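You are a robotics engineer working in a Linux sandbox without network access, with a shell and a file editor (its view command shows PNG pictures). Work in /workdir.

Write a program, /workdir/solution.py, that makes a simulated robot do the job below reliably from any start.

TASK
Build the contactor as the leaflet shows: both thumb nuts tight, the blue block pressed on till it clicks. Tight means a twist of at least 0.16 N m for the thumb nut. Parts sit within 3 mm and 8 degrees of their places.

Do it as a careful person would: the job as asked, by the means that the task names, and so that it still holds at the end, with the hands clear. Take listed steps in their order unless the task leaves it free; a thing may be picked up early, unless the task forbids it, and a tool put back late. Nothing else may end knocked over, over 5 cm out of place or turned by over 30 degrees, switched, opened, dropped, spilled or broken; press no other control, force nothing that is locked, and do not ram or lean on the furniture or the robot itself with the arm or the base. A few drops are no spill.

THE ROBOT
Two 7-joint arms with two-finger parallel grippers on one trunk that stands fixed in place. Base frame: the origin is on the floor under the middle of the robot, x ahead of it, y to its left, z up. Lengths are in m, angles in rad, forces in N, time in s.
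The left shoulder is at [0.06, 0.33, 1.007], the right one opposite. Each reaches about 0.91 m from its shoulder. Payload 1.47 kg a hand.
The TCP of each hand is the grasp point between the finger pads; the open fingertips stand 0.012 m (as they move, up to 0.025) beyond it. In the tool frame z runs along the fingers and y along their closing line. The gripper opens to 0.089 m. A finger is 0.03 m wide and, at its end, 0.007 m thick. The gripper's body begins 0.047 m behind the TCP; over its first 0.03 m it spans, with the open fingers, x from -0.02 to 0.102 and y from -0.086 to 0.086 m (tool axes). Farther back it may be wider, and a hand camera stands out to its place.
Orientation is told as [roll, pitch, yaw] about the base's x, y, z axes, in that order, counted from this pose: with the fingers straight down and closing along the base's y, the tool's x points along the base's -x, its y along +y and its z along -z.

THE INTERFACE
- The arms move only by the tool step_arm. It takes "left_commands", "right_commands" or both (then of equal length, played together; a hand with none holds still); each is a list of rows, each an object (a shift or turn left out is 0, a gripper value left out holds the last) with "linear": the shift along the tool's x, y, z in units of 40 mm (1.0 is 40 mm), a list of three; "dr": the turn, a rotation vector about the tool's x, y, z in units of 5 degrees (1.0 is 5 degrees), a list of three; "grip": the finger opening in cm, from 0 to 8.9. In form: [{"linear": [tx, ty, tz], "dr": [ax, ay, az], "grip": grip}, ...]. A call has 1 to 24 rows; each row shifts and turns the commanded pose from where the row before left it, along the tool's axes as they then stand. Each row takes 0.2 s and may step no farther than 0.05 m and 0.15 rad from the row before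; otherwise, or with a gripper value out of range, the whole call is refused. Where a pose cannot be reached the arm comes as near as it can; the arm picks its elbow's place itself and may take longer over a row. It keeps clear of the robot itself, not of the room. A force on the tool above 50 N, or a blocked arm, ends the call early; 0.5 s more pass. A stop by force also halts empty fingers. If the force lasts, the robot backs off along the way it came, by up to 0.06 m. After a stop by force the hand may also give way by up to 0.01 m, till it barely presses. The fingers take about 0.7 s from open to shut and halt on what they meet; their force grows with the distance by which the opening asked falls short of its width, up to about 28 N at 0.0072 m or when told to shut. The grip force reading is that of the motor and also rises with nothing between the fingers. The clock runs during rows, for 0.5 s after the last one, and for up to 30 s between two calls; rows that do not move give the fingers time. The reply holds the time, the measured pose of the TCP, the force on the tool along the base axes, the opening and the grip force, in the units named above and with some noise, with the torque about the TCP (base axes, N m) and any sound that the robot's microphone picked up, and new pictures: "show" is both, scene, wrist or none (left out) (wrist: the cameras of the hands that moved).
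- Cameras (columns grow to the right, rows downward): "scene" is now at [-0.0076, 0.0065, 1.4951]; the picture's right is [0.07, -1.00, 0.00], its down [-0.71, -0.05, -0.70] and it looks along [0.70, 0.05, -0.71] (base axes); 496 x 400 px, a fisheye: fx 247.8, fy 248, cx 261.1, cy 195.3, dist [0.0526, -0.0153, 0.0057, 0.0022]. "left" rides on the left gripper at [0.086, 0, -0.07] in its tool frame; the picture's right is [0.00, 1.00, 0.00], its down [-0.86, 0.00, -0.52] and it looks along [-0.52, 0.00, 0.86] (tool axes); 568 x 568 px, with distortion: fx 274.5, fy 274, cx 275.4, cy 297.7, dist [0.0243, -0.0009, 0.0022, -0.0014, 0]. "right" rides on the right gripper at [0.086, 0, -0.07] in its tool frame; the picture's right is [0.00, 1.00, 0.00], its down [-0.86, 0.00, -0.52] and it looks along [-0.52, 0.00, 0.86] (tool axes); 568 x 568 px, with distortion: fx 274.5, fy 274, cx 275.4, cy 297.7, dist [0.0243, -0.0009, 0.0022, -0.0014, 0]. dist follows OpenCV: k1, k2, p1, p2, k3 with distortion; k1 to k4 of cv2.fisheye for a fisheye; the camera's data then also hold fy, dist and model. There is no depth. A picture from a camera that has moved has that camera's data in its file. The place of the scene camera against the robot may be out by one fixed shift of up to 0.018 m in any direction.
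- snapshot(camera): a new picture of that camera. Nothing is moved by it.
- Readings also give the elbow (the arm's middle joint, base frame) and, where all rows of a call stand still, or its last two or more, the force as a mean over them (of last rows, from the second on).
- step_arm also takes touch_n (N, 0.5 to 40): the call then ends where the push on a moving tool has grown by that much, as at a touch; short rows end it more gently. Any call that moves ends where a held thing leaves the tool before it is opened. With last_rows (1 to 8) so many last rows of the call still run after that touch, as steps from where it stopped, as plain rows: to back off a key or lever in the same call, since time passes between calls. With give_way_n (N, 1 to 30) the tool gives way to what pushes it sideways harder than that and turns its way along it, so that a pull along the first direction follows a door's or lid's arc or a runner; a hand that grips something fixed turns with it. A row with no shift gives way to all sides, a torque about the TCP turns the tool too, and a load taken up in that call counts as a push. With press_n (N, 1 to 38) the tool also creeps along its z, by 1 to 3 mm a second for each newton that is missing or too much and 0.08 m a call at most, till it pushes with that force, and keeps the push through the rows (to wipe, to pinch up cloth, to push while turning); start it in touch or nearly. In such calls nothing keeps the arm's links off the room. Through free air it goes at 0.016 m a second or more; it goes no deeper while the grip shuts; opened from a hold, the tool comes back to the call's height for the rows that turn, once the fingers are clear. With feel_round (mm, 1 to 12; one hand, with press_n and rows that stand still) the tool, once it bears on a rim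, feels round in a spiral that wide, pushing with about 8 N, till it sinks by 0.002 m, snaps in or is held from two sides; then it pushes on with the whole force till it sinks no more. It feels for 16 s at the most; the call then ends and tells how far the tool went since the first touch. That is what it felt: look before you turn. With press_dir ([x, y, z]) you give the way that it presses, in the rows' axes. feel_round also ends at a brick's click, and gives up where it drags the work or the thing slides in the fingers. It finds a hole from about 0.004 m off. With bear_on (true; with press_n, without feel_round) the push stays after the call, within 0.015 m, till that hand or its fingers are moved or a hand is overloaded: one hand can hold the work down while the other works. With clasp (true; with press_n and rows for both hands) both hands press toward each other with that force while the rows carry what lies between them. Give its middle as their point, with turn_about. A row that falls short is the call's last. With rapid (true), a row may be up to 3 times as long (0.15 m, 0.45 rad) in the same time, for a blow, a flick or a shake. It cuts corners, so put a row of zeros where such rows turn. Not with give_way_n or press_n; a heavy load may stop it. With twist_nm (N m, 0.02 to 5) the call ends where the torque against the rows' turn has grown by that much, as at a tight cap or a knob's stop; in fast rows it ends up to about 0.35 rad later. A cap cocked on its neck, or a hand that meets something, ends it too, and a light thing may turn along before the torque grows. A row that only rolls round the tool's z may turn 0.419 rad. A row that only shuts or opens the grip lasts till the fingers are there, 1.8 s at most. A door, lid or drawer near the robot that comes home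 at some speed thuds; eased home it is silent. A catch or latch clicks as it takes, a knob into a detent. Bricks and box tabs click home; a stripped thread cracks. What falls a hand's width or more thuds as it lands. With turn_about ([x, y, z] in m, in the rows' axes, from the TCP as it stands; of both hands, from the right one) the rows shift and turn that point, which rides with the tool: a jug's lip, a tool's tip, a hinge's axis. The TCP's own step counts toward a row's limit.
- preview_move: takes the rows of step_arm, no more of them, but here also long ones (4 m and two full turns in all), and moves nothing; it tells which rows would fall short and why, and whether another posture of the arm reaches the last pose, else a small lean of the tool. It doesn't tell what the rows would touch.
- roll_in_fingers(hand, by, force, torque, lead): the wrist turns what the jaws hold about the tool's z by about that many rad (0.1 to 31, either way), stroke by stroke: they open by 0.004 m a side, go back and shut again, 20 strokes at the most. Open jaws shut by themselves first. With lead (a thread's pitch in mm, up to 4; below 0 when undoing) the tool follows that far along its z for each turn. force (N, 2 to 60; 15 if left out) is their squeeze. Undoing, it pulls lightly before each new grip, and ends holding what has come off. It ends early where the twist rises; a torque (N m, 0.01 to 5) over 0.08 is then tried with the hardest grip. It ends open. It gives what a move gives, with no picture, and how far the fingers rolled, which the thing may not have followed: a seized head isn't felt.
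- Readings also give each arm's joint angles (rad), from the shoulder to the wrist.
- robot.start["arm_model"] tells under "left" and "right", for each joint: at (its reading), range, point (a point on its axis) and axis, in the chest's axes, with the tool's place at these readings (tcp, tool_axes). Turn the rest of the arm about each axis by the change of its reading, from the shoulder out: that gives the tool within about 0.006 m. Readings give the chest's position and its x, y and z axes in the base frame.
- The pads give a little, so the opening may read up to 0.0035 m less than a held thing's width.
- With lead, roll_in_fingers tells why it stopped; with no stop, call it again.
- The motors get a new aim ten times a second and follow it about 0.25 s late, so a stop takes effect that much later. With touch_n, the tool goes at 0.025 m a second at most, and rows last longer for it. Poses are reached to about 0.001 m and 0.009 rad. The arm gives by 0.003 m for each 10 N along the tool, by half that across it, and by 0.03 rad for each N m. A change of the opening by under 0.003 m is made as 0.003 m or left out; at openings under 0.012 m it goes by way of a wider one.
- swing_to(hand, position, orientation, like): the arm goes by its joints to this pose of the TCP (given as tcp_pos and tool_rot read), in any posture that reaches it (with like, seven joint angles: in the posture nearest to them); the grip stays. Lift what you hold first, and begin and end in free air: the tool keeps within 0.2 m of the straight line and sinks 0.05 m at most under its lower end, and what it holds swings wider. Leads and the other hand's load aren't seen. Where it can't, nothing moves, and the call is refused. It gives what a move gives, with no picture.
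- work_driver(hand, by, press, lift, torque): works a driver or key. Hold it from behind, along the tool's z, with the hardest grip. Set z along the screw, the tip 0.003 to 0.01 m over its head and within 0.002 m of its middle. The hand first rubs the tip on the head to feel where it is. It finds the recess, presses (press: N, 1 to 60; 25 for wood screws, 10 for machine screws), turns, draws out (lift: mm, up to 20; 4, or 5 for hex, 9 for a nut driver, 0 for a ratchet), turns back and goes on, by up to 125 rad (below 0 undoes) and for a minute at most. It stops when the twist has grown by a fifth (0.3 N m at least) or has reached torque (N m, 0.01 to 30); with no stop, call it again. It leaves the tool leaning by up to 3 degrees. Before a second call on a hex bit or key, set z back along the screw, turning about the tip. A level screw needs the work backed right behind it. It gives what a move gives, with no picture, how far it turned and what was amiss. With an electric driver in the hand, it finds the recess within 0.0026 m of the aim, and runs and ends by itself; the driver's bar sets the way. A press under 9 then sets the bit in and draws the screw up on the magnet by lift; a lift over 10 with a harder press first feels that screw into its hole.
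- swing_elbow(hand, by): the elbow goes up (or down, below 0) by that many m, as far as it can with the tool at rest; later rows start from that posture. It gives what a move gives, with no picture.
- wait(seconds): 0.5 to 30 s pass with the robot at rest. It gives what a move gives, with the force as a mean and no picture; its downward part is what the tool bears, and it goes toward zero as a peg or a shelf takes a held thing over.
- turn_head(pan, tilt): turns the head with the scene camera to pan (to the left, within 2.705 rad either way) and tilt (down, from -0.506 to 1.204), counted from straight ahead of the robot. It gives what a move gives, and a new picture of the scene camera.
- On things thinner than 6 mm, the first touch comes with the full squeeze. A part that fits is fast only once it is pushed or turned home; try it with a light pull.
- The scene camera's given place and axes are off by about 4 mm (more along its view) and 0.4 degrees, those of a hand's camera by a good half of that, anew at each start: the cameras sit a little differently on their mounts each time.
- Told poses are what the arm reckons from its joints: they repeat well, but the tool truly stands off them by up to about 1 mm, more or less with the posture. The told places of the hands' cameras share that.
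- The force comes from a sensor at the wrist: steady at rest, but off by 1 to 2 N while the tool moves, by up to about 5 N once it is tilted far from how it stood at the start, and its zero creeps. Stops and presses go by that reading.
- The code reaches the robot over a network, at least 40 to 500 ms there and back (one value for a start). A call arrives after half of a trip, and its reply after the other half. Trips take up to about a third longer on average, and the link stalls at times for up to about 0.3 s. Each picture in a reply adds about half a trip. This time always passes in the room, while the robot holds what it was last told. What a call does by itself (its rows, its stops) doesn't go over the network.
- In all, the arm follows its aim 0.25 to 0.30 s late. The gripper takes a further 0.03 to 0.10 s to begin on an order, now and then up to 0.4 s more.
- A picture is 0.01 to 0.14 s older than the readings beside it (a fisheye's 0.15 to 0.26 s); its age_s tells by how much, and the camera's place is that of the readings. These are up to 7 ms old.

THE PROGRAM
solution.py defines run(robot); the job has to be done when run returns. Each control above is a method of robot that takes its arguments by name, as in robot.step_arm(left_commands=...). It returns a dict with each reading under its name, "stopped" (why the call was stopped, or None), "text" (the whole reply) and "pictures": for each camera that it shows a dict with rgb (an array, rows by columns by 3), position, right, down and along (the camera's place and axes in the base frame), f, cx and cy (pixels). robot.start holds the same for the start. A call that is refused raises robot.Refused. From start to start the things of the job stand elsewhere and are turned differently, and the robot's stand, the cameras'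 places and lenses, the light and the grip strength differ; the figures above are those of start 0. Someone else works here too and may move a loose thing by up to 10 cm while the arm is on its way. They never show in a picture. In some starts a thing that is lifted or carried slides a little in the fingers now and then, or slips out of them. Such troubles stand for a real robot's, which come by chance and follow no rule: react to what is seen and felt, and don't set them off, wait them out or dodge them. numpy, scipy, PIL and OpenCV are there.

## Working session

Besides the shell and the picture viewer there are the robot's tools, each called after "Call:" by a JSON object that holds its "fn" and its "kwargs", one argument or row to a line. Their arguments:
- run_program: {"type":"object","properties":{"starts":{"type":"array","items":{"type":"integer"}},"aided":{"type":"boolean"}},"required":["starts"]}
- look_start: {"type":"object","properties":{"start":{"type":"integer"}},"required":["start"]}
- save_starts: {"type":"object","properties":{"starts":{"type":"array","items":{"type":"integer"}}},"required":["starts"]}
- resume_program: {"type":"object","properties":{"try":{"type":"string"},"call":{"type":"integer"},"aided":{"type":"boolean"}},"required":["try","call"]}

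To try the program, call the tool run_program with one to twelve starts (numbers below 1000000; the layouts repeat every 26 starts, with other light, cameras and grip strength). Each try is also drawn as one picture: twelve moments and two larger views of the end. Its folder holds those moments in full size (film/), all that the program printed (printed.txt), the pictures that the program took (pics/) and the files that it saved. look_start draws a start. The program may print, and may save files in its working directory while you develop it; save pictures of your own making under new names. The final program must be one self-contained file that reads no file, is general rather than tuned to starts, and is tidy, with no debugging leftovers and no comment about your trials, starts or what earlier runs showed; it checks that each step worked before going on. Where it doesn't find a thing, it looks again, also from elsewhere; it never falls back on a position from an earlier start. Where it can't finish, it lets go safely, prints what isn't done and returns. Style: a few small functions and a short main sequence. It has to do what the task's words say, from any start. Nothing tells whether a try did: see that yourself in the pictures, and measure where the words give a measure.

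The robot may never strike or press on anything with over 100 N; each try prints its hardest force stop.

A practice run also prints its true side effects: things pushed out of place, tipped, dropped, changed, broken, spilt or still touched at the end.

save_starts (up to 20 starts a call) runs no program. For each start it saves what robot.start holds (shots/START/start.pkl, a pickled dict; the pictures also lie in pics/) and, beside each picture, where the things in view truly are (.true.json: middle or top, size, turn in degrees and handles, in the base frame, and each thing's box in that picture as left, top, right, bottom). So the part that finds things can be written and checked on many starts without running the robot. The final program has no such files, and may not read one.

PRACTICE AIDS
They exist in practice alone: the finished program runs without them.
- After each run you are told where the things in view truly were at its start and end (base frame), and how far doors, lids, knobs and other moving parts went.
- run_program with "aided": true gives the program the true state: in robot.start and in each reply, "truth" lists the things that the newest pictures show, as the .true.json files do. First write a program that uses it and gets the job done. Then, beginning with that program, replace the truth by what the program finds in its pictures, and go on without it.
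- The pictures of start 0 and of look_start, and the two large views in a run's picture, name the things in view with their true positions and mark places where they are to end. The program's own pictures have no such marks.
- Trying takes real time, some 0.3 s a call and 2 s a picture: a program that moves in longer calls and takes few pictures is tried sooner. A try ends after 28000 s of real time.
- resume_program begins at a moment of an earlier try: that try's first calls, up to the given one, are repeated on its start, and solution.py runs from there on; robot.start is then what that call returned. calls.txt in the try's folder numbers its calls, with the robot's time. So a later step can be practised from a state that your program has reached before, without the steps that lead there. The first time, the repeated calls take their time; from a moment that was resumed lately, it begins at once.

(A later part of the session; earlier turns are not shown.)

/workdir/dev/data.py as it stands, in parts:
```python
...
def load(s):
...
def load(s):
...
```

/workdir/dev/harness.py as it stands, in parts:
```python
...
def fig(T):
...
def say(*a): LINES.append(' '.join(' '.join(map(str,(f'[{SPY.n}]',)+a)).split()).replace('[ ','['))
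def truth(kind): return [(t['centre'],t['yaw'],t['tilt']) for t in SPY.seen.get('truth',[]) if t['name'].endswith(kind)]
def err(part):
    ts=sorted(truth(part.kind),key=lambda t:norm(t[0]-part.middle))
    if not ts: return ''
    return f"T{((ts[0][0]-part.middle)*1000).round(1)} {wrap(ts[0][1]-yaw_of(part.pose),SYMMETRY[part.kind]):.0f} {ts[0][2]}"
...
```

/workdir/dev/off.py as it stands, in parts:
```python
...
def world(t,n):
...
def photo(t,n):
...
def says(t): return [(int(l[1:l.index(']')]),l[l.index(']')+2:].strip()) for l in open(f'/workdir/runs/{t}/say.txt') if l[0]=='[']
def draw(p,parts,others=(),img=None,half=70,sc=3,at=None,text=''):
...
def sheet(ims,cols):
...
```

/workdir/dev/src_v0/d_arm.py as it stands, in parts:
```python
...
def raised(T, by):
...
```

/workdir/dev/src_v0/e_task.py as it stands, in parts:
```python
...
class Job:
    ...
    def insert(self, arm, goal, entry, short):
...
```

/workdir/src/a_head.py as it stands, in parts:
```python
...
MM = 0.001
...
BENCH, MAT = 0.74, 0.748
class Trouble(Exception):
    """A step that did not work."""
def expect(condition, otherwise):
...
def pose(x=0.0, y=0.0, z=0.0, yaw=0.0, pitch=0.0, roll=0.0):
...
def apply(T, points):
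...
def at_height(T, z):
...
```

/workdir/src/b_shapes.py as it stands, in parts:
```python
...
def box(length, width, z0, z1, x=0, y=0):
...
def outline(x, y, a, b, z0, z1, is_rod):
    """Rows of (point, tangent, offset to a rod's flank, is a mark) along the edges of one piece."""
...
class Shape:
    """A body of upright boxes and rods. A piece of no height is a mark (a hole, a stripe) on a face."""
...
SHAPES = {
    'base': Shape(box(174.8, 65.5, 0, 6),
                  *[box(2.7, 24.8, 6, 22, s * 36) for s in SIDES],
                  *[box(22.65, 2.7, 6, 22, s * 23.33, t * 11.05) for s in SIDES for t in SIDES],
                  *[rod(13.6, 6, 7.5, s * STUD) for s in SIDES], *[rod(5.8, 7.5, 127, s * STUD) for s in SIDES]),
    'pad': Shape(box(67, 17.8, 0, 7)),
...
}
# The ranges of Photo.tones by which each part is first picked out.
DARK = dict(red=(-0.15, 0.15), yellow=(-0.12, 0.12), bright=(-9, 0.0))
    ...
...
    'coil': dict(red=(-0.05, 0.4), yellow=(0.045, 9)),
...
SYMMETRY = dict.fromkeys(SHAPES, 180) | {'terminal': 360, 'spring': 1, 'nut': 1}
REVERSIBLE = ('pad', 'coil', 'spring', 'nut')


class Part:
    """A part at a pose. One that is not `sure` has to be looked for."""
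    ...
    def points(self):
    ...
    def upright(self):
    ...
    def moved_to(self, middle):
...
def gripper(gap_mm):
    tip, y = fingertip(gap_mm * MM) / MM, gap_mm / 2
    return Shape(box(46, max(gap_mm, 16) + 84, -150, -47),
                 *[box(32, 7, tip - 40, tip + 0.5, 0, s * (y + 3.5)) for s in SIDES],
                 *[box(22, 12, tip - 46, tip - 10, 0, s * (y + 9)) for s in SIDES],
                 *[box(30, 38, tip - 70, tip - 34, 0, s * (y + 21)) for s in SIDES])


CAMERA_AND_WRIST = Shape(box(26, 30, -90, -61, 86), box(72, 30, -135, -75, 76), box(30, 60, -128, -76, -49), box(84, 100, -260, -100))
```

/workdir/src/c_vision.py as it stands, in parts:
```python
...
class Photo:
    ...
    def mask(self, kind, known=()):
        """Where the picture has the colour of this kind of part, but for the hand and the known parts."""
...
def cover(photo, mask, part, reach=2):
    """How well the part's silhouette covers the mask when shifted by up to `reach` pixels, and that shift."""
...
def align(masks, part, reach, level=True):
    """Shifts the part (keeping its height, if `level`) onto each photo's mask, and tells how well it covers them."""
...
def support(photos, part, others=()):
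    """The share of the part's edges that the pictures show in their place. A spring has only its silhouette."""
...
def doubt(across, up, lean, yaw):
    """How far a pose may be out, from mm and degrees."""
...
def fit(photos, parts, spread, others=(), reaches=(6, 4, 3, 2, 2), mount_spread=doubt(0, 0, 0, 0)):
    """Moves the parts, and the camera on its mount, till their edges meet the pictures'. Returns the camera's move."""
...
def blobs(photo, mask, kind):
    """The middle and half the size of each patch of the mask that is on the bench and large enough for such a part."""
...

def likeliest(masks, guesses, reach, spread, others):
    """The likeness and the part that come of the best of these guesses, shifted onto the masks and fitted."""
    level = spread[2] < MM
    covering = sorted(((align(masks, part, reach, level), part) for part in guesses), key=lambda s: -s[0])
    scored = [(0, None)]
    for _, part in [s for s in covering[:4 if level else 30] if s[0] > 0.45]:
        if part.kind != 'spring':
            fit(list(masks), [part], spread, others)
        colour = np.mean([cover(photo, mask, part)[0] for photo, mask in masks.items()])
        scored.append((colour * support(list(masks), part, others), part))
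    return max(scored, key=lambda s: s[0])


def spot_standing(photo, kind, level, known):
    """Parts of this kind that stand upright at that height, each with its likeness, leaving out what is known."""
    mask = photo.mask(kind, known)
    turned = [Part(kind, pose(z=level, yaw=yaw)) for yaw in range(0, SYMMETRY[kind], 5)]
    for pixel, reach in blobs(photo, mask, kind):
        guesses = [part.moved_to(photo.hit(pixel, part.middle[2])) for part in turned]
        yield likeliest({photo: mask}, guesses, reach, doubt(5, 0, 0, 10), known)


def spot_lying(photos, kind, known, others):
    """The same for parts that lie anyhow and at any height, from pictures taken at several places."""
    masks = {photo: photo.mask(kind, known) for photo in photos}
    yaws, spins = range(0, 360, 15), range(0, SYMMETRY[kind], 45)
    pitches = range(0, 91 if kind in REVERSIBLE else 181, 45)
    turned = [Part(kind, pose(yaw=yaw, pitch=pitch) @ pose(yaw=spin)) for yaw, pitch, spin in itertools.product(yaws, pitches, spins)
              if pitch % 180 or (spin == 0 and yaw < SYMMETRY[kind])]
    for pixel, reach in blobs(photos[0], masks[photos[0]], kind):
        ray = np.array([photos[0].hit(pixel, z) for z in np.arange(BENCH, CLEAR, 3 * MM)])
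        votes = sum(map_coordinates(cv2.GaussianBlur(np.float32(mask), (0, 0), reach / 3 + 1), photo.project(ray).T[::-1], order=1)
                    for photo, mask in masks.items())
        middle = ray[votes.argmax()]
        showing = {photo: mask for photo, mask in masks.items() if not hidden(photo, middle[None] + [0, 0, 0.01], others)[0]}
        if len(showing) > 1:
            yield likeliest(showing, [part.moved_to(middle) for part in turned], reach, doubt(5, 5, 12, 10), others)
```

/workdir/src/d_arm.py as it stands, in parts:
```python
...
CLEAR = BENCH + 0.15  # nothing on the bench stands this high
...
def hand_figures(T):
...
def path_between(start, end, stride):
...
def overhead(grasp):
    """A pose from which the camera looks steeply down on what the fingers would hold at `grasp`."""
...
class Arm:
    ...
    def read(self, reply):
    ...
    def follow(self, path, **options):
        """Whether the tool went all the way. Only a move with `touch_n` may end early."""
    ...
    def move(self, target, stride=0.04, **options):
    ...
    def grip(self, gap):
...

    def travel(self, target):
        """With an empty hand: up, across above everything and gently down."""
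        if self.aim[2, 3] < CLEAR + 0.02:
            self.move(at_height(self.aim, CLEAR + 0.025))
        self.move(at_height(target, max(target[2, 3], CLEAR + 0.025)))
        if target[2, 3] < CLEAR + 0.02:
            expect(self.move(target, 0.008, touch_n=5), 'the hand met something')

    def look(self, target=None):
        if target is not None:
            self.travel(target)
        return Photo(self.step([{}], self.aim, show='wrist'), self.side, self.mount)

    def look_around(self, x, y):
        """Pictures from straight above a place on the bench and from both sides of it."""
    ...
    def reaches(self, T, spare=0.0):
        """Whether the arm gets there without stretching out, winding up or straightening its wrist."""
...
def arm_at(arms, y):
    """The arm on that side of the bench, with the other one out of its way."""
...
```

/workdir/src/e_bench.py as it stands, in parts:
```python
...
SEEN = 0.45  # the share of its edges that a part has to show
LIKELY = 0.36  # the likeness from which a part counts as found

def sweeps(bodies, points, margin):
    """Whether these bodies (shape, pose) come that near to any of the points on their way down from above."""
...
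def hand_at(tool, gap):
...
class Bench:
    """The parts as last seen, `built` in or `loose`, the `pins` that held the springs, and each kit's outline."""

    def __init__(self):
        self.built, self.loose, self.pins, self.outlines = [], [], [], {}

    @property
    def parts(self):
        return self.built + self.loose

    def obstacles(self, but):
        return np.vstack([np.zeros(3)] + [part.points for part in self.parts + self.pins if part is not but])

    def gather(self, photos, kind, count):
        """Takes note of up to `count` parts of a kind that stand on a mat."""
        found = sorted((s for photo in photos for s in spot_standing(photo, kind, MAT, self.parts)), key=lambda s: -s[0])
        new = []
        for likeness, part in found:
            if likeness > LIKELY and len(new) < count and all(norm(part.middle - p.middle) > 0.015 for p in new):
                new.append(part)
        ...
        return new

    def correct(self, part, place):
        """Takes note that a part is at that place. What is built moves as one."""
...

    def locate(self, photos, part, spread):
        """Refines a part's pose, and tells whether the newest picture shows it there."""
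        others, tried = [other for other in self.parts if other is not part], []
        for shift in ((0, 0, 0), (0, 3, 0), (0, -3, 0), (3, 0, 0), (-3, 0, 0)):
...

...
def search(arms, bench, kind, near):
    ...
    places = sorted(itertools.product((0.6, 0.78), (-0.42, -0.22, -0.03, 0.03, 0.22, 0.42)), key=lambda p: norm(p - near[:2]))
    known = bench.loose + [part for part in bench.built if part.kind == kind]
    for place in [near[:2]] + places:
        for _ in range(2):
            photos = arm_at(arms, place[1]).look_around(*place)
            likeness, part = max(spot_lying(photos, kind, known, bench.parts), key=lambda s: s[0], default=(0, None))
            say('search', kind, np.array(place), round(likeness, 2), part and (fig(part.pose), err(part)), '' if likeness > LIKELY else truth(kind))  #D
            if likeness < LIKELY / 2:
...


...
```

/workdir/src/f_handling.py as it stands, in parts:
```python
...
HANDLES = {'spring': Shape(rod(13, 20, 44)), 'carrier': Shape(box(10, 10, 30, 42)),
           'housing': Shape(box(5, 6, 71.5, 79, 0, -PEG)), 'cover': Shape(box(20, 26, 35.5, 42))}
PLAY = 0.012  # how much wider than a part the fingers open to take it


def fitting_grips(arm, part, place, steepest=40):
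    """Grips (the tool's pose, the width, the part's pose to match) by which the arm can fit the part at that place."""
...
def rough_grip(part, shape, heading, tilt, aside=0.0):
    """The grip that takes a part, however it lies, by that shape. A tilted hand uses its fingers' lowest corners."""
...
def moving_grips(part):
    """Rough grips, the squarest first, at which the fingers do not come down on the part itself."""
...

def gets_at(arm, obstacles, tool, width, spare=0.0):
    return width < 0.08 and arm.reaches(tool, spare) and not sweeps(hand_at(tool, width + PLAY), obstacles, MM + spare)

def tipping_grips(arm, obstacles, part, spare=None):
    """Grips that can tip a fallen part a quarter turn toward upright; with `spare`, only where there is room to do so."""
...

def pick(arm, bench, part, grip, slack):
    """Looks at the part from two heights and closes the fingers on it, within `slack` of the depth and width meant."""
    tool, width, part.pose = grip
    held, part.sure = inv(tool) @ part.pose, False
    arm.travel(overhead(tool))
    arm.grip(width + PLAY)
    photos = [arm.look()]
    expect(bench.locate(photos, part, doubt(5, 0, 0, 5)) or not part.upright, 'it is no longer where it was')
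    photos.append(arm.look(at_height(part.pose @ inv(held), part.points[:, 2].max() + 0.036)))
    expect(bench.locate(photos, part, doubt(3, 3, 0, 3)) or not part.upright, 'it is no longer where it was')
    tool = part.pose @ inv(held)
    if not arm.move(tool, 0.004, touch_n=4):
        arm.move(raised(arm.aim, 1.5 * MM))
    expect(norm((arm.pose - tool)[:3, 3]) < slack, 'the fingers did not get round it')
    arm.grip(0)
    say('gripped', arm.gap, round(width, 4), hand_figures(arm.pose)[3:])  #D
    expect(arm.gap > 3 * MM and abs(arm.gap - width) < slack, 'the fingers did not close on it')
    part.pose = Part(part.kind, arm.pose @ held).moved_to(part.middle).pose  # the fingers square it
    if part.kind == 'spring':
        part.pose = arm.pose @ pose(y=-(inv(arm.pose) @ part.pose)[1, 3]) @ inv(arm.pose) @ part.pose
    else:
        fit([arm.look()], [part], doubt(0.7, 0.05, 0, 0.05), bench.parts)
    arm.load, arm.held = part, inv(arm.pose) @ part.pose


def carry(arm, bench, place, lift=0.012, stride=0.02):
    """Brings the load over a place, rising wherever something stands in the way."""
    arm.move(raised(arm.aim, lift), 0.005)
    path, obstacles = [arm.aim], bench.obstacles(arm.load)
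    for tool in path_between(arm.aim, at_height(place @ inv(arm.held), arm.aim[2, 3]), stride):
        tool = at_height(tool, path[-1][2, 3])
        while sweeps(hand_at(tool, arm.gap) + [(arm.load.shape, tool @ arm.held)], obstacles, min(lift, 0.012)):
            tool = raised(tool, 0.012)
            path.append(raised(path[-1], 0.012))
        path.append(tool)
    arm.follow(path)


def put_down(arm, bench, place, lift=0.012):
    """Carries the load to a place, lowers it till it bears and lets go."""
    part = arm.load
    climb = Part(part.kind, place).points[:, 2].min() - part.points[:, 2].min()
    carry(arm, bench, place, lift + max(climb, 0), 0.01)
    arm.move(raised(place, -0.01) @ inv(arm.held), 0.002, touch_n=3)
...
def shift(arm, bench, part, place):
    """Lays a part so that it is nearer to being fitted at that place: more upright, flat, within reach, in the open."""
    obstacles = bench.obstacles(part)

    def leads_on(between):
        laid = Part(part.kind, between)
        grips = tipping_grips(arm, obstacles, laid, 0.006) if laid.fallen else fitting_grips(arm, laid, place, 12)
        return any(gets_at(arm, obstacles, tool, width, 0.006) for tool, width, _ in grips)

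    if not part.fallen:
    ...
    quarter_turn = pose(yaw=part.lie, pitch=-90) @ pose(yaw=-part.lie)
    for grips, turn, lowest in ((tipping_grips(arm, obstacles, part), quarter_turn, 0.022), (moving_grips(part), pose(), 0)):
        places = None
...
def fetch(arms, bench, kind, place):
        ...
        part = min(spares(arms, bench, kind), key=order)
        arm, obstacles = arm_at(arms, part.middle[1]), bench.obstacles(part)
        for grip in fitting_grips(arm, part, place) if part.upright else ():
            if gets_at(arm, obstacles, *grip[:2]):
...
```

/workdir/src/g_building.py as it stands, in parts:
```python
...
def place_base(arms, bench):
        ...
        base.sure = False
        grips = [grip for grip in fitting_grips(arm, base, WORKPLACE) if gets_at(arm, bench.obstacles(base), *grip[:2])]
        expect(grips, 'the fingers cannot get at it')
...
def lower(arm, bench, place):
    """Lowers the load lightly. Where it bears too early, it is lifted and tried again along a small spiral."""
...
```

View /workdir/pics/a.png

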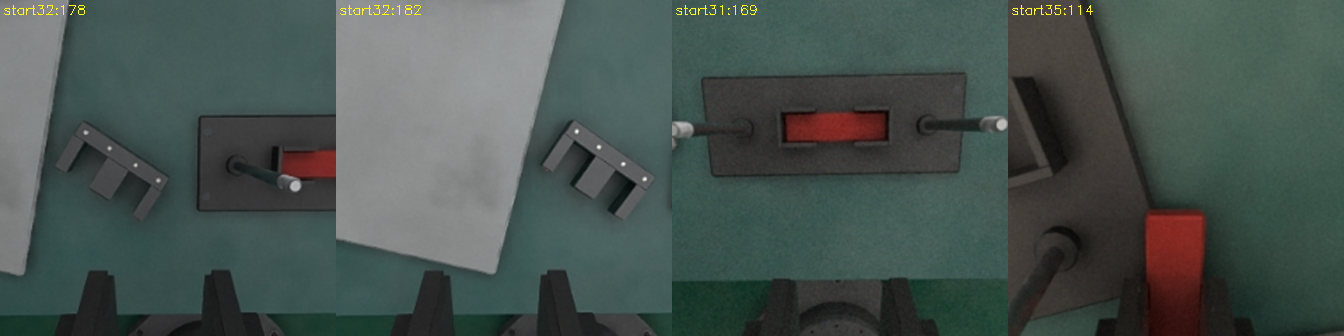

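```bash
cd /workdir; python - <<'E'
s=open('src/b_shapes.py').read()
s=s.replace("Shape(box(46, max(gap_mm, 16) + 84, -150, -47),","Shape(box(58, max(gap_mm, 16) + 84, -150, -46, 5),")
s=s.replace("box(84, 100, -260, -100))","box(84, 100, -260, -90))")
s=s.replace("REVERSIBLE = ('pad', 'coil', 'spring', 'nut')\n","# How far from upright a part is looked for. Some are the same upside down.\nSTEEPEST = dict.fromkeys(SHAPES, 180) | dict(base=0, pad=90, coil=90, spring=90, nut=90)\n")
s=s.replace("    'coil': dict(red","    'flank': dict(DARK, bright=(-9, 0.22)),\n    'coil': dict(red")
s=s.replace("by which each part is first picked out.","by which each part is first picked out. A fallen core shows only its plain flank.")
open('src/b_shapes.py','w').write(s)
s=open('src/c_vision.py').read()
a=s.index('def likeliest(');b=s.index('def spot_standing')
s=s[:a]+'''def likeliest(masks, guesses, reach, spread, others):
    """The likeness and the part that come of the best of these guesses, shifted onto the masks and fitted."""
    level, photos, scored = spread[2] < MM, list(masks), [(0, None)]
    covering = sorted(((align(masks, part, reach, level), part) for part in guesses), key=lambda s: -s[0])
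    covering = [part for colour, part in covering if colour > 0.45 and part.points[:, 2].min() > BENCH - 0.015]
    for part in covering[:4 if level else 24]:
        if part.kind != 'spring':
            fit(photos, [part], spread, others, (12, 9, 6, 4, 3, 2, 2)[2 * (level or reach < 30):])
        colour = np.mean([cover(photo, mask, part)[0] for photo, mask in masks.items()])
        scored.append((colour * support(photos, part, others), part))
    return max(scored, key=lambda s: s[0])


'''+s[b:]
a=s.index('def spot_lying(');b=s.index('    for pixel, reach in blobs(photos[0]')
s=s[:a]+'''def spot_lying(masks, kind, others):
    """The same for parts that lie anyhow and at any height, from the masks of pictures taken at several places."""
    photos, spins = list(masks), range(0, SYMMETRY[kind], 45)
    turned = [Part(kind, pose(yaw=yaw, pitch=pitch) @ pose(yaw=spin)) for pitch in range(0, STEEPEST[kind] + 1, 45)
              for yaw, spin in (itertools.product(range(0, 360, 15), spins) if pitch % 180 else
                                itertools.product(range(0, SYMMETRY[kind], 8), [0]))]
'''+s[b:]
open('src/c_vision.py','w').write(s)
s=open('src/e_bench.py').read()
s=s.replace('''    def correct(self''','''    def recognise(self, photos, kind):
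        """The likeness and the part for the likeliest unknown thing of this kind in the pictures."""
        found = [(0, None)]
        for colour in (kind, 'flank') if kind == 'core' else (kind,):
            known = self.loose + [part for part in self.built if part.kind == ('base' if colour in ('flank', 'cover') else kind)]
            found += spot_lying({photo: photo.mask(colour, known) for photo in photos}, kind, self.parts)
        return max(found, key=lambda s: s[0])

    def correct(self''')
s=s.replace('''    known = bench.loose + [part for part in bench.built if part.kind == kind]
''','').replace('''            photos = arm_at(arms, place[1]).look_around(*place)
            likeness, part = max(spot_lying(photos, kind, known, bench.parts), key=lambda s: s[0], default=(0, None))
''','''            likeness, part = bench.recognise(arm_at(arms, place[1]).look_around(*place), kind)
''').replace("part and (fig(part.pose), err(part))","part and fig(part.pose), part and err(part)")
s=s.replace("others, tried = [other for other in self.parts if other is not part], []","others, tried = [p for p in self.parts if p is not part and (p.sure or p.kind != part.kind)], []")
s=s.replace('''    def gather(self''','''    def access(self, arm, part):
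        """A test of whether the arm's open fingers get down to a grip on the part, with `spare` room."""
        obstacles = self.obstacles(part)

        def gets_at(tool, width, spare=0.0):
            return (width < 0.08 and arm.reaches(tool, spare) and all(norm((tool - T) * [1, 1, 1, 20]) > 0.2 for T in self.barred)
                    and not sweeps(hand_at(tool, width + PLAY), obstacles, MM + spare))
        return gets_at

    def gather(self''')
s=s.replace('''    """The parts as last seen, `built` in or `loose`, the `pins` that held the springs, and each kit's outline."""

    def __init__(self):
        self.built, self.loose, self.pins, self.outlines = [], [], [], {}
''','''    """What is known of the things on the bench."""

    def __init__(self):
        self.built, self.loose = [], []
        self.pins = []  # on which the springs stood
        self.outlines = {}  # of each arm's kit
        self.barred = []  # tool poses that the hand did not get down to
        self.upset = False  # whether the last attempt went wrong
''')
s=s.replace("LIKELY = 0.36","PLAY = 0.012  # how much wider than a part the fingers open to take it\nLIKELY = 0.36")
open('src/e_bench.py','w').write(s)
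s=open('src/f_handling.py').read()
s=s.replace("PLAY = 0.012  # how much wider than a part the fingers open to take it\n","")
a=s.index('def gets_at');b=s.index('def tipping_grips')
s=s[:a]+s[b:]
a=s.index('def tipping_grips');b=s.index('def pick(')
s=s[:a]+'''def tipping_grips(part):
    """Pairs of grips on a fallen part: tilting the hand from the first to the second turns it a quarter toward upright."""
    for half, tilts in ((180, (55, -35)), (0, (-35, 55))) if part.fallen else ():
        yield [rough_grip(part, HANDLES.get(part.kind, part.shape), part.lie + half, tilt) for tilt in tilts]


'''+s[b:]
s=s.replace('''    obstacles = bench.obstacles(part)

    def leads_on(between):
        laid = Part(part.kind, between)
        grips = tipping_grips(arm, obstacles, laid, 0.006) if laid.fallen else fitting_grips(arm, laid, place, 12)
        return any(gets_at(arm, obstacles, tool, width, 0.006) for tool, width, _ in grips)
''','''    gets_at = bench.access(arm, part)

    def leads_on(between):
        laid = Part(part.kind, between)
        ways = tipping_grips(laid) if laid.fallen else zip(fitting_grips(arm, laid, place, 12))
        return any(all(gets_at(tool, width, 0.006) for tool, width, _ in way) for way in ways)
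''')
s=s.replace('''    for grips, turn, lowest in ((tipping_grips(arm, obstacles, part), quarter_turn, 0.022), (moving_grips(part), pose(), 0)):''','''    tipping = [first for first, _ in tipping_grips(part)]
    for grips, turn, lowest in ((tipping, quarter_turn, 0.022), (moving_grips(part), pose(), 0)):''')
s=s.replace("gets_at(arm, obstacles, ","gets_at(")
s=s.replace('''        arm, obstacles = arm_at(arms, part.middle[1]), bench.obstacles(part)
''','''        arm = arm_at(arms, part.middle[1])
        gets_at = bench.access(arm, part)
''')
a=s.index('def pick(');b=s.index('def put_down')
s=s[:a]+'''def pick(arm, bench, part, grip, slack):
    """Looks at the part from two heights and closes the fingers on it, within `slack` of the depth and width meant."""
    tool, width, part.pose = grip
    on_part, part.sure, photos = inv(part.pose) @ tool, False, []
    arm.travel(overhead(tool))
    arm.grip(width + PLAY)
    for spread, above in ((doubt(5, 0, 0, 5), part.points[:, 2].max() + 0.036 - tool[2, 3]), (doubt(3, 3, 0, 3), 0)):
        photos.append(arm.look())
        expect(bench.locate(photos, part, spread) or not part.upright, 'it is no longer where it was')
        tool = raised(part.pose @ on_part, above)
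        if not arm.lower_to(tool) and arm.pose[2, 3] > tool[2, 3] + slack:
            bench.barred.append(part.pose @ on_part)
            raise Trouble('the fingers did not get round it')
    arm.grip(0)
    say('gripped', arm.gap, round(width, 4), hand_figures(arm.pose)[3:])  #D
    expect(max(width - 2 * slack, 3 * MM) < arm.gap < width + 2.5 * MM, 'the fingers did not close on it')
    middle = apply(arm.pose, apply(inv(arm.pose), part.middle) * [1, 0, 1] + apply(inv(tool), part.middle) * [0, 1, 0])
    part.pose = Part(part.kind, arm.pose @ inv(on_part)).moved_to(middle).pose  # the fingers square and centre it
    if part.kind != 'spring':
        fit([arm.look()], [part], doubt(0.7, 0.05, 0, 0.05), bench.parts)
    arm.load, arm.held = part, inv(arm.pose) @ part.pose


def route(arm, obstacles, stops, margin):
    """The tool's path with its load over these stops, rising wherever something stands in the way."""
    path = [arm.aim]
    for stop in stops:
        for tool in path_between(path[-1], at_height(stop, path[-1][2, 3]), 0.02):
            tool = at_height(tool, path[-1][2, 3])
            while sweeps(hand_at(tool, arm.gap) + [(arm.load.shape, tool @ arm.held)], obstacles, margin):
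                tool = raised(tool, 0.012)
                path.append(raised(path[-1], 0.012))
            path.append(tool)
    return path


def carry(arm, bench, place, lift=0.012):
    """Brings the load over a place: straight there, or round from behind if that keeps it much lower."""
    arm.move(raised(arm.aim, lift), 0.005)
    end, obstacles = place @ inv(arm.held), bench.obstacles(arm.load)
    straight, around = (route(arm, obstacles, stops, min(lift, 0.012)) for stops in
                        ([end], [pose(0.085, 0.1 * arm.sign) @ end, pose(0.085) @ end, end]))
    say('carry', len(straight), len(around), round((straight[-1] - around[-1])[2, 3], 3))  #D
    arm.follow(around if around[-1][2, 3] < straight[-1][2, 3] - 0.055 else straight)


'''+s[b:]
s=s.replace("carry(arm, bench, place, lift + max(climb, 0), 0.01)","carry(arm, bench, place, lift + max(climb, 0))")
open('src/f_handling.py','w').write(s)
s=open('src/d_arm.py').read()
a=s.index('    def travel(');b=s.index('    def look(')
s=s[:a]+'''    def lower_to(self, target):
        """Across at the hand's height, then gently down. Where it touches something, it backs off a little."""
        self.move(at_height(target, self.aim[2, 3]))
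        arrived = self.move(target, 0.005, touch_n=4)
        if not arrived:
            self.move(raised(self.aim, 1.5 * MM))
        return arrived

    def travel(self, target):
        """With an empty hand: up, across above everything and down."""
        if self.aim[2, 3] < CLEAR + 0.02:
            self.move(at_height(self.aim, CLEAR + 0.025))
        expect(self.move(target) if target[2, 3] > CLEAR + 0.02 else self.lower_to(target), 'the hand met something')

'''+s[b:]
open('src/d_arm.py','w').write(s)
s=open('src/g_building.py').read()
s=s.replace("if gets_at(arm, bench.obstacles(base), *grip[:2])]","if bench.access(arm, base)(*grip[:2])]")
open('src/g_building.py','w').write(s)
E
cat > dev/t12.py <<'E'
exec(open('/workdir/dev/off.py').read())
# usage: t12.py try:n,n ...   re-run recognise on the look_around that ended at call n
ims=[]
for a in sys.argv[1:]:
    t,ns=a.split(':')
    for n in map(int,ns.split(',')):
        kind=[l for k,l in says(t) if k==n and l.startswith('search')][0].split()[1]
        ps=[photo(t,n)]
        for i in (0,1): ps.insert(0,photo(t,ps[0].n-1))
        L,R,b=world(t,n);b.loose=[p for p in b.loose if p.sure];t0=time.time()
        sc,p=b.recognise(ps,kind);print(t,n,kind,round(sc,2),p and fig(p.pose),p and err(p),'%.0fs'%(time.time()-t0))
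        if p: ims+=[draw(ps[0],[p],b.parts,half=45,sc=2.6,text=f'{t[9:]}:{n} {sc:.2f}')]
if ims: sheet(ims,min(6,len(ims)))
E
python dev/t12.py 020_start31:54 020_start32:54,182 020_start35:54 020_start40:54 020_start46:54 020_start47:54
```

```text
020_start31 54 base 0.77 [716.7  -1.3 740.6   0.   -0.1  95.5] T[ 0.3 -0.6 -0.1] 0 0 10s
020_start32 54 base 0.73 [761.1 -31.6 740.3  -0.6  -0.6  73.8] T[0.7 2.  0.2] -1 0 8s
020_start32 182 core 0.64 [ 627.   144.3  748.    90.9    0.2 -123.4] T[-0.1  0.8  1.3] -1 90 20s
020_start35 54 base 0.73 [784.2 -33.1 740.7  -0.4   0.1  90.6] T[ 0.2  1.  -0.2] 0 0 8s
020_start40 54 base 0.33 [702.9   6.5 738.1   0.    0.1 107.7] T[0.2 1.4 2.4] 4 0 5s
020_start46 54 base 0.75 [793.8  20.3 741.4  -0.2   0.2  83.3] T[ 0.4 -0.6 -0.9] -0 0 8s
020_start47 54 base 0.71 [746.9  15.  741.5   0.    0.   67.6] T[-0.8 -0.1 -1. ] -1 0 9s
```

```bash
cd /workdir && ls && wc -l src/*.py && cat src/a_head.py src/b_shapes.py
```

```text
dev
pics
runs
shots
solution.py
src
start0
   69 src/a_head.py
  176 src/b_shapes.py
  218 src/c_vision.py
  134 src/d_arm.py
  168 src/e_bench.py
  158 src/f_handling.py
  193 src/g_building.py
 1116 total
"""Builds the contactor: every part is found and checked by fitting its model to the hand cameras' pictures."""
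import collections
import contextlib
import functools
import itertools

import cv2
import numpy as np
from numpy.linalg import inv, norm
from scipy.ndimage import map_coordinates
from scipy.spatial import ConvexHull, cKDTree
from scipy.spatial.transform import Rotation

MM = 0.001
SIDES = (-1, 1)
BENCH, MAT = 0.74, 0.748


class Trouble(Exception):
    """A step that did not work."""


def expect(condition, otherwise):
    if not condition:
        raise Trouble(otherwise)


# ---------------------------------------------------------------- poses (4 x 4, angles in degrees)

def nudge(twist):
    T = np.eye(4)
    T[:3, 3], T[:3, :3] = twist[:3], Rotation.from_rotvec(twist[3:]).as_matrix()
    return T


def twist_of(T):
    return np.r_[T[:3, 3], Rotation.from_matrix(T[:3, :3]).as_rotvec()]


def pose(x=0.0, y=0.0, z=0.0, yaw=0.0, pitch=0.0, roll=0.0):
    return nudge([x, y, z, *Rotation.from_euler('xyz', [roll, pitch, yaw], degrees=True).as_rotvec()])


def apply(T, points):
    return points @ T[:3, :3].T + T[:3, 3]


def raised(T, by):
    return pose(z=by) @ T


def at_height(T, z):
    return raised(T, z - T[2, 3])


def yaw_of(T, axis=0):
    return np.degrees(np.arctan2(T[1, axis], T[0, axis]))


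def wrap(angle, period=360):
    return (angle + period / 2) % period - period / 2


def turned_in_place(T, twist):
    """T shifted along, and turned in its own place about, the base frame's axes."""
    origin = pose(*T[:3, 3])
    return origin @ nudge(twist) @ inv(origin) @ T


# ---------------------------------------------------------------- models (sizes in mm)

def box(length, width, z0, z1, x=0, y=0):
    return x, y, length / 2, width / 2, z0, z1, 0


def rod(diameter, z0, z1, x=0, y=0):
    return x, y, diameter / 2, diameter / 2, z0, z1, 1


def outline(x, y, a, b, z0, z1, is_rod):
    """Rows of (point, tangent, offset to a rod's flank, is a mark) along the edges of one piece."""
    def spaced(length):
        n = max(1, int(length / (0.8 * MM + length / 40)))
        return (np.arange(n)[:, None] + 0.5) / n

    def line(p, q, flank=0.0):
        d = np.subtract(q, p)
        s = spaced(norm(d))
        return np.c_[p + s * d, np.tile([*d / norm(d), flank, z0 == z1], (len(s), 1))]

    def ring(z):
        w = 2 * np.pi * spaced(2 * np.pi * a)
        c, s, zero = np.cos(w), np.sin(w), 0 * w
        return np.c_[x + a * c, y + a * s, z + zero, -s, c, zero, zero, zero + (z0 == z1)]

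    corners = [(x - a, y - b), (x + a, y - b), (x + a, y + b), (x - a, y + b)]
    rows = []
    for z in sorted({z0, z1}):
        rows += [ring(z)] if is_rod else [line((*corners[i - 1], z), (*corners[i], z)) for i in range(4)]
    if z1 > z0:
        uprights = [((x, y), a), ((x, y), -a)] if is_rod else [(c, 0) for c in corners]
        rows += [line((*c, z0), (*c, z1), flank) for c, flank in uprights]
    return np.vstack(rows)


class Shape:
    """A body of upright boxes and rods. A piece of no height is a mark (a hole, a stripe) on a face."""

    def __init__(self, *pieces):
        pieces = np.array(pieces, float) * ([MM] * 6 + [1])
        self.solids = pieces[pieces[:, 5] > pieces[:, 4]]
        self.hulls = [outline(*piece)[:, :3] for piece in self.solids]
        self.low, self.high = np.vstack(self.hulls).min(0), np.vstack(self.hulls).max(0)
        rows = np.vstack([outline(*piece) for piece in pieces])
        a = np.where(abs(rows[:, 5:6]) > 0.5, [1.0, 0, 0], [0, 0, 1.0])
        b = np.cross(rows[:, 3:6], a)
        quarters = sum(self.holds(rows[:, :3] + 0.1 * MM * (i * a + j * b)) * 1 for i in SIDES for j in SIDES)
        rows = rows[(quarters % 2 == 1) | rows[:, 6:].any(1)]
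        self.points, self.tangents, self.flanks = rows[:, :3], rows[:, 3:6], rows[:, 6]

    def holds(self, points, grow=0.0):
        x, y, a, b, z0, z1, is_rod = self.solids.T
        u, v, z = (points[:, :1] - x) / (a + grow), (points[:, 1:2] - y) / (b + grow), points[:, 2:]
        across = np.where(is_rod, np.hypot(u, v), np.maximum(abs(u), abs(v)))
        return ((across < 1) & (z > z0 - grow) & (z < z1 + grow)).any(1)

    def hides(self, eye, points, grow):
        x, y, a, b, z0, z1, is_rod = self.solids.T
        d = points - eye + 1e-12
        low = (np.c_[x - a, y - b, z0] - grow - eye) / d[:, None]
        high = (np.c_[x + a, y + b, z1] + grow - eye) / d[:, None]
        near, far = np.minimum(low, high).max(2), np.maximum(low, high).min(2)
        dx, dy, flat = x - eye[0], y - eye[1], (d[:, :2] ** 2).sum(1)[:, None]
        middle = (d[:, :1] * dx + d[:, 1:2] * dy) / flat
        half = np.sqrt(np.maximum(middle ** 2 - (dx ** 2 + dy ** 2 - (a + grow) ** 2) / flat, 0))
        near = np.where(is_rod, np.maximum(near, middle - half), near)
        far = np.where(is_rod, np.minimum(far, middle + half), far)
        return (np.maximum(near, 0) < np.minimum(far, 1)).any(1)

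    def edge_points(self, eye):
        aside = np.cross(self.points - eye, [0, 0, 1])
        return self.points + aside * (self.flanks / (norm(aside, axis=1) + 1e-12))[:, None]


STUD, POLES, PEG = 62, (-34, 0, 34), 18.5
SHAPES = {
    'base': Shape(box(174.8, 65.5, 0, 6),
                  *[box(2.7, 24.8, 6, 22, s * 36) for s in SIDES],
                  *[box(22.65, 2.7, 6, 22, s * 23.33, t * 11.05) for s in SIDES for t in SIDES],
                  *[rod(13.6, 6, 7.5, s * STUD) for s in SIDES], *[rod(5.8, 7.5, 127, s * STUD) for s in SIDES]),
    'pad': Shape(box(67, 17.8, 0, 7)),
    'core': Shape(box(68, 17.9, 0, 10.2), box(16, 17.9, 10.2, 35.8),
                  *[box(8, 17.9, 10.2, 35.8, s * 30) for s in SIDES],
                  *[box(2.1, 17.9, 35.8, 35.8, s * 30) for s in SIDES]),
    'coil': Shape(box(49.2, 46.2, 0, 2.3), box(49.2, 46.2, 21.5, 23.8), box(17.1, 19.1, 23.8, 23.8)),
    'spring': Shape(rod(13, 0, 44)),
    'pin': Shape(rod(6, 0, 20)),
    'carrier': Shape(box(140.8, 17.8, 4.3, 13.8), box(68, 16, 0, 4.3),
                     *[box(10, 10, 13.8, 38.6, x) for x in POLES], *[box(5, 5, 38.6, 51, x) for x in POLES],
                     *[rod(7.2, 13.8, 13.8, s * STUD) for s in SIDES]),
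    'housing': Shape(box(150.2, 58.2, 0, 72), *[box(11.7, 11.7, 72, 72, x) for x in POLES],
                     *[box(5.1, 6.1, 72, 79, x, s * PEG) for x in POLES for s in SIDES],
                     *[box(7.3, 7.3, 72, 72, s * STUD) for s in SIDES]),
    'terminal': Shape(box(14, 18, 0, 10, 0, -2.5), box(14, 17.5, 0, 2.5, 0, 15.25), box(5.7, 6.7, 10, 10),
                      rod(6.6, 11, 11, 0, -7.5), rod(5.8, 2.5, 2.5, 0, 17)),
    'bridge': Shape(box(14.1, 32, 0, 9), box(5.7, 5.7, 9, 9)),
    'cover': Shape(box(149.7, 57.9, 4.5, 36), box(20, 26, 36, 41.8), *[box(7.4, 7.4, 36, 36, s * STUD) for s in SIDES]),
    'nut': Shape(rod(22.8, 0, 14), rod(6.3, 14, 14)),
    'block': Shape(box(43.8, 45.8, 0, 23.4), box(43.8, 19.4, 23.4, 30.7), box(8.2, 8.2, 32.6, 32.6),
                   *[rod(6.8, 25, 25, s * 11, t * 16.5) for s in SIDES for t in SIDES]),
}
# The ranges of Photo.tones by which each part is first picked out. A fallen core shows only its plain flank.
DARK = dict(red=(-0.15, 0.15), yellow=(-0.12, 0.12), bright=(-9, 0.0))
COLOURS = {
    'base': DARK,
    'pad': dict(red=(0.6, 9), yellow=(-0.2, 0.25)),
    'core': dict(red=(-0.15, 0.5), yellow=(-0.12, 0.4), busy=(0.11, 9)),
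    'flank': dict(DARK, bright=(-9, 0.22)),
    'coil': dict(red=(-0.05, 0.4), yellow=(0.045, 9)),
    'spring': dict(red=(-0.3, 0.1), yellow=(-0.08, 0.15), bright=(-0.5, 9), busy=(0.11, 9)),
    'carrier': dict(red=(0.45, 9), yellow=(-0.2, 0.25)),
    'housing': dict(red=(-0.05, 0.25), yellow=(0.07, 0.4)),
    'terminal': dict(red=(0.3, 9), yellow=(0.22, 9)),
    'bridge': dict(red=(0, 0.35), yellow=(0.4, 9)),
    'cover': DARK,
    'nut': dict(red=(-0.1, 0.1), yellow=(-0.05, 0.2), bright=(0.5, 9), busy=(0.11, 9)),
    'block': dict(red=(-9, -0.1), yellow=(-9, -0.22)),
}
SYMMETRY = dict.fromkeys(SHAPES, 180) | {'terminal': 360, 'spring': 1, 'nut': 1}
# How far from upright a part is looked for. Some are the same upside down.
STEEPEST = dict.fromkeys(SHAPES, 180) | dict(base=0, pad=90, coil=90, spring=90, nut=90)


class Part:
    """A part at a pose. One that is not `sure` has to be looked for."""

    def __init__(self, kind, place, sure=True):
        self.kind, self.shape, self.pose, self.sure = kind, SHAPES[kind], place, sure

    @property
    def middle(self):
        return apply(self.pose, (self.shape.low + self.shape.high) / 2)

    @property
    def points(self):
        return apply(self.pose, self.shape.points)

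    @property
    def upright(self):
        return self.pose[2, 2] > 0.9999

    @property
    def fallen(self):
        return self.pose[2, 2] < 0.7

    @property
    def lie(self):
        """The heading of a fallen part's top or, if it is upside down, of its front."""
        return yaw_of(self.pose, 2 if self.pose[2, 2] > -0.7 else 1)

    def moved_to(self, middle):
        return Part(self.kind, pose(*middle - self.middle) @ self.pose)

    def alike(self):
        """The poses in which the part looks as it does now."""
        return [self.pose @ pose(yaw=yaw) for yaw in range(0, 360, max(SYMMETRY[self.kind], 30))]


def fingertip(gap):
    """How far the fingertips stand beyond the TCP at this opening."""
    return np.sqrt(0.055 ** 2 - (gap / 2 - 0.009) ** 2) - 0.030


@functools.lru_cache(None)
def gripper(gap_mm):
    tip, y = fingertip(gap_mm * MM) / MM, gap_mm / 2
    return Shape(box(58, max(gap_mm, 16) + 84, -150, -46, 5),
                 *[box(32, 7, tip - 40, tip + 0.5, 0, s * (y + 3.5)) for s in SIDES],
                 *[box(22, 12, tip - 46, tip - 10, 0, s * (y + 9)) for s in SIDES],
                 *[box(30, 38, tip - 70, tip - 34, 0, s * (y + 21)) for s in SIDES])


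CAMERA_AND_WRIST = Shape(box(26, 30, -90, -61, 86), box(72, 30, -135, -75, 76), box(30, 60, -128, -76, -49), box(84, 100, -260, -90))
```

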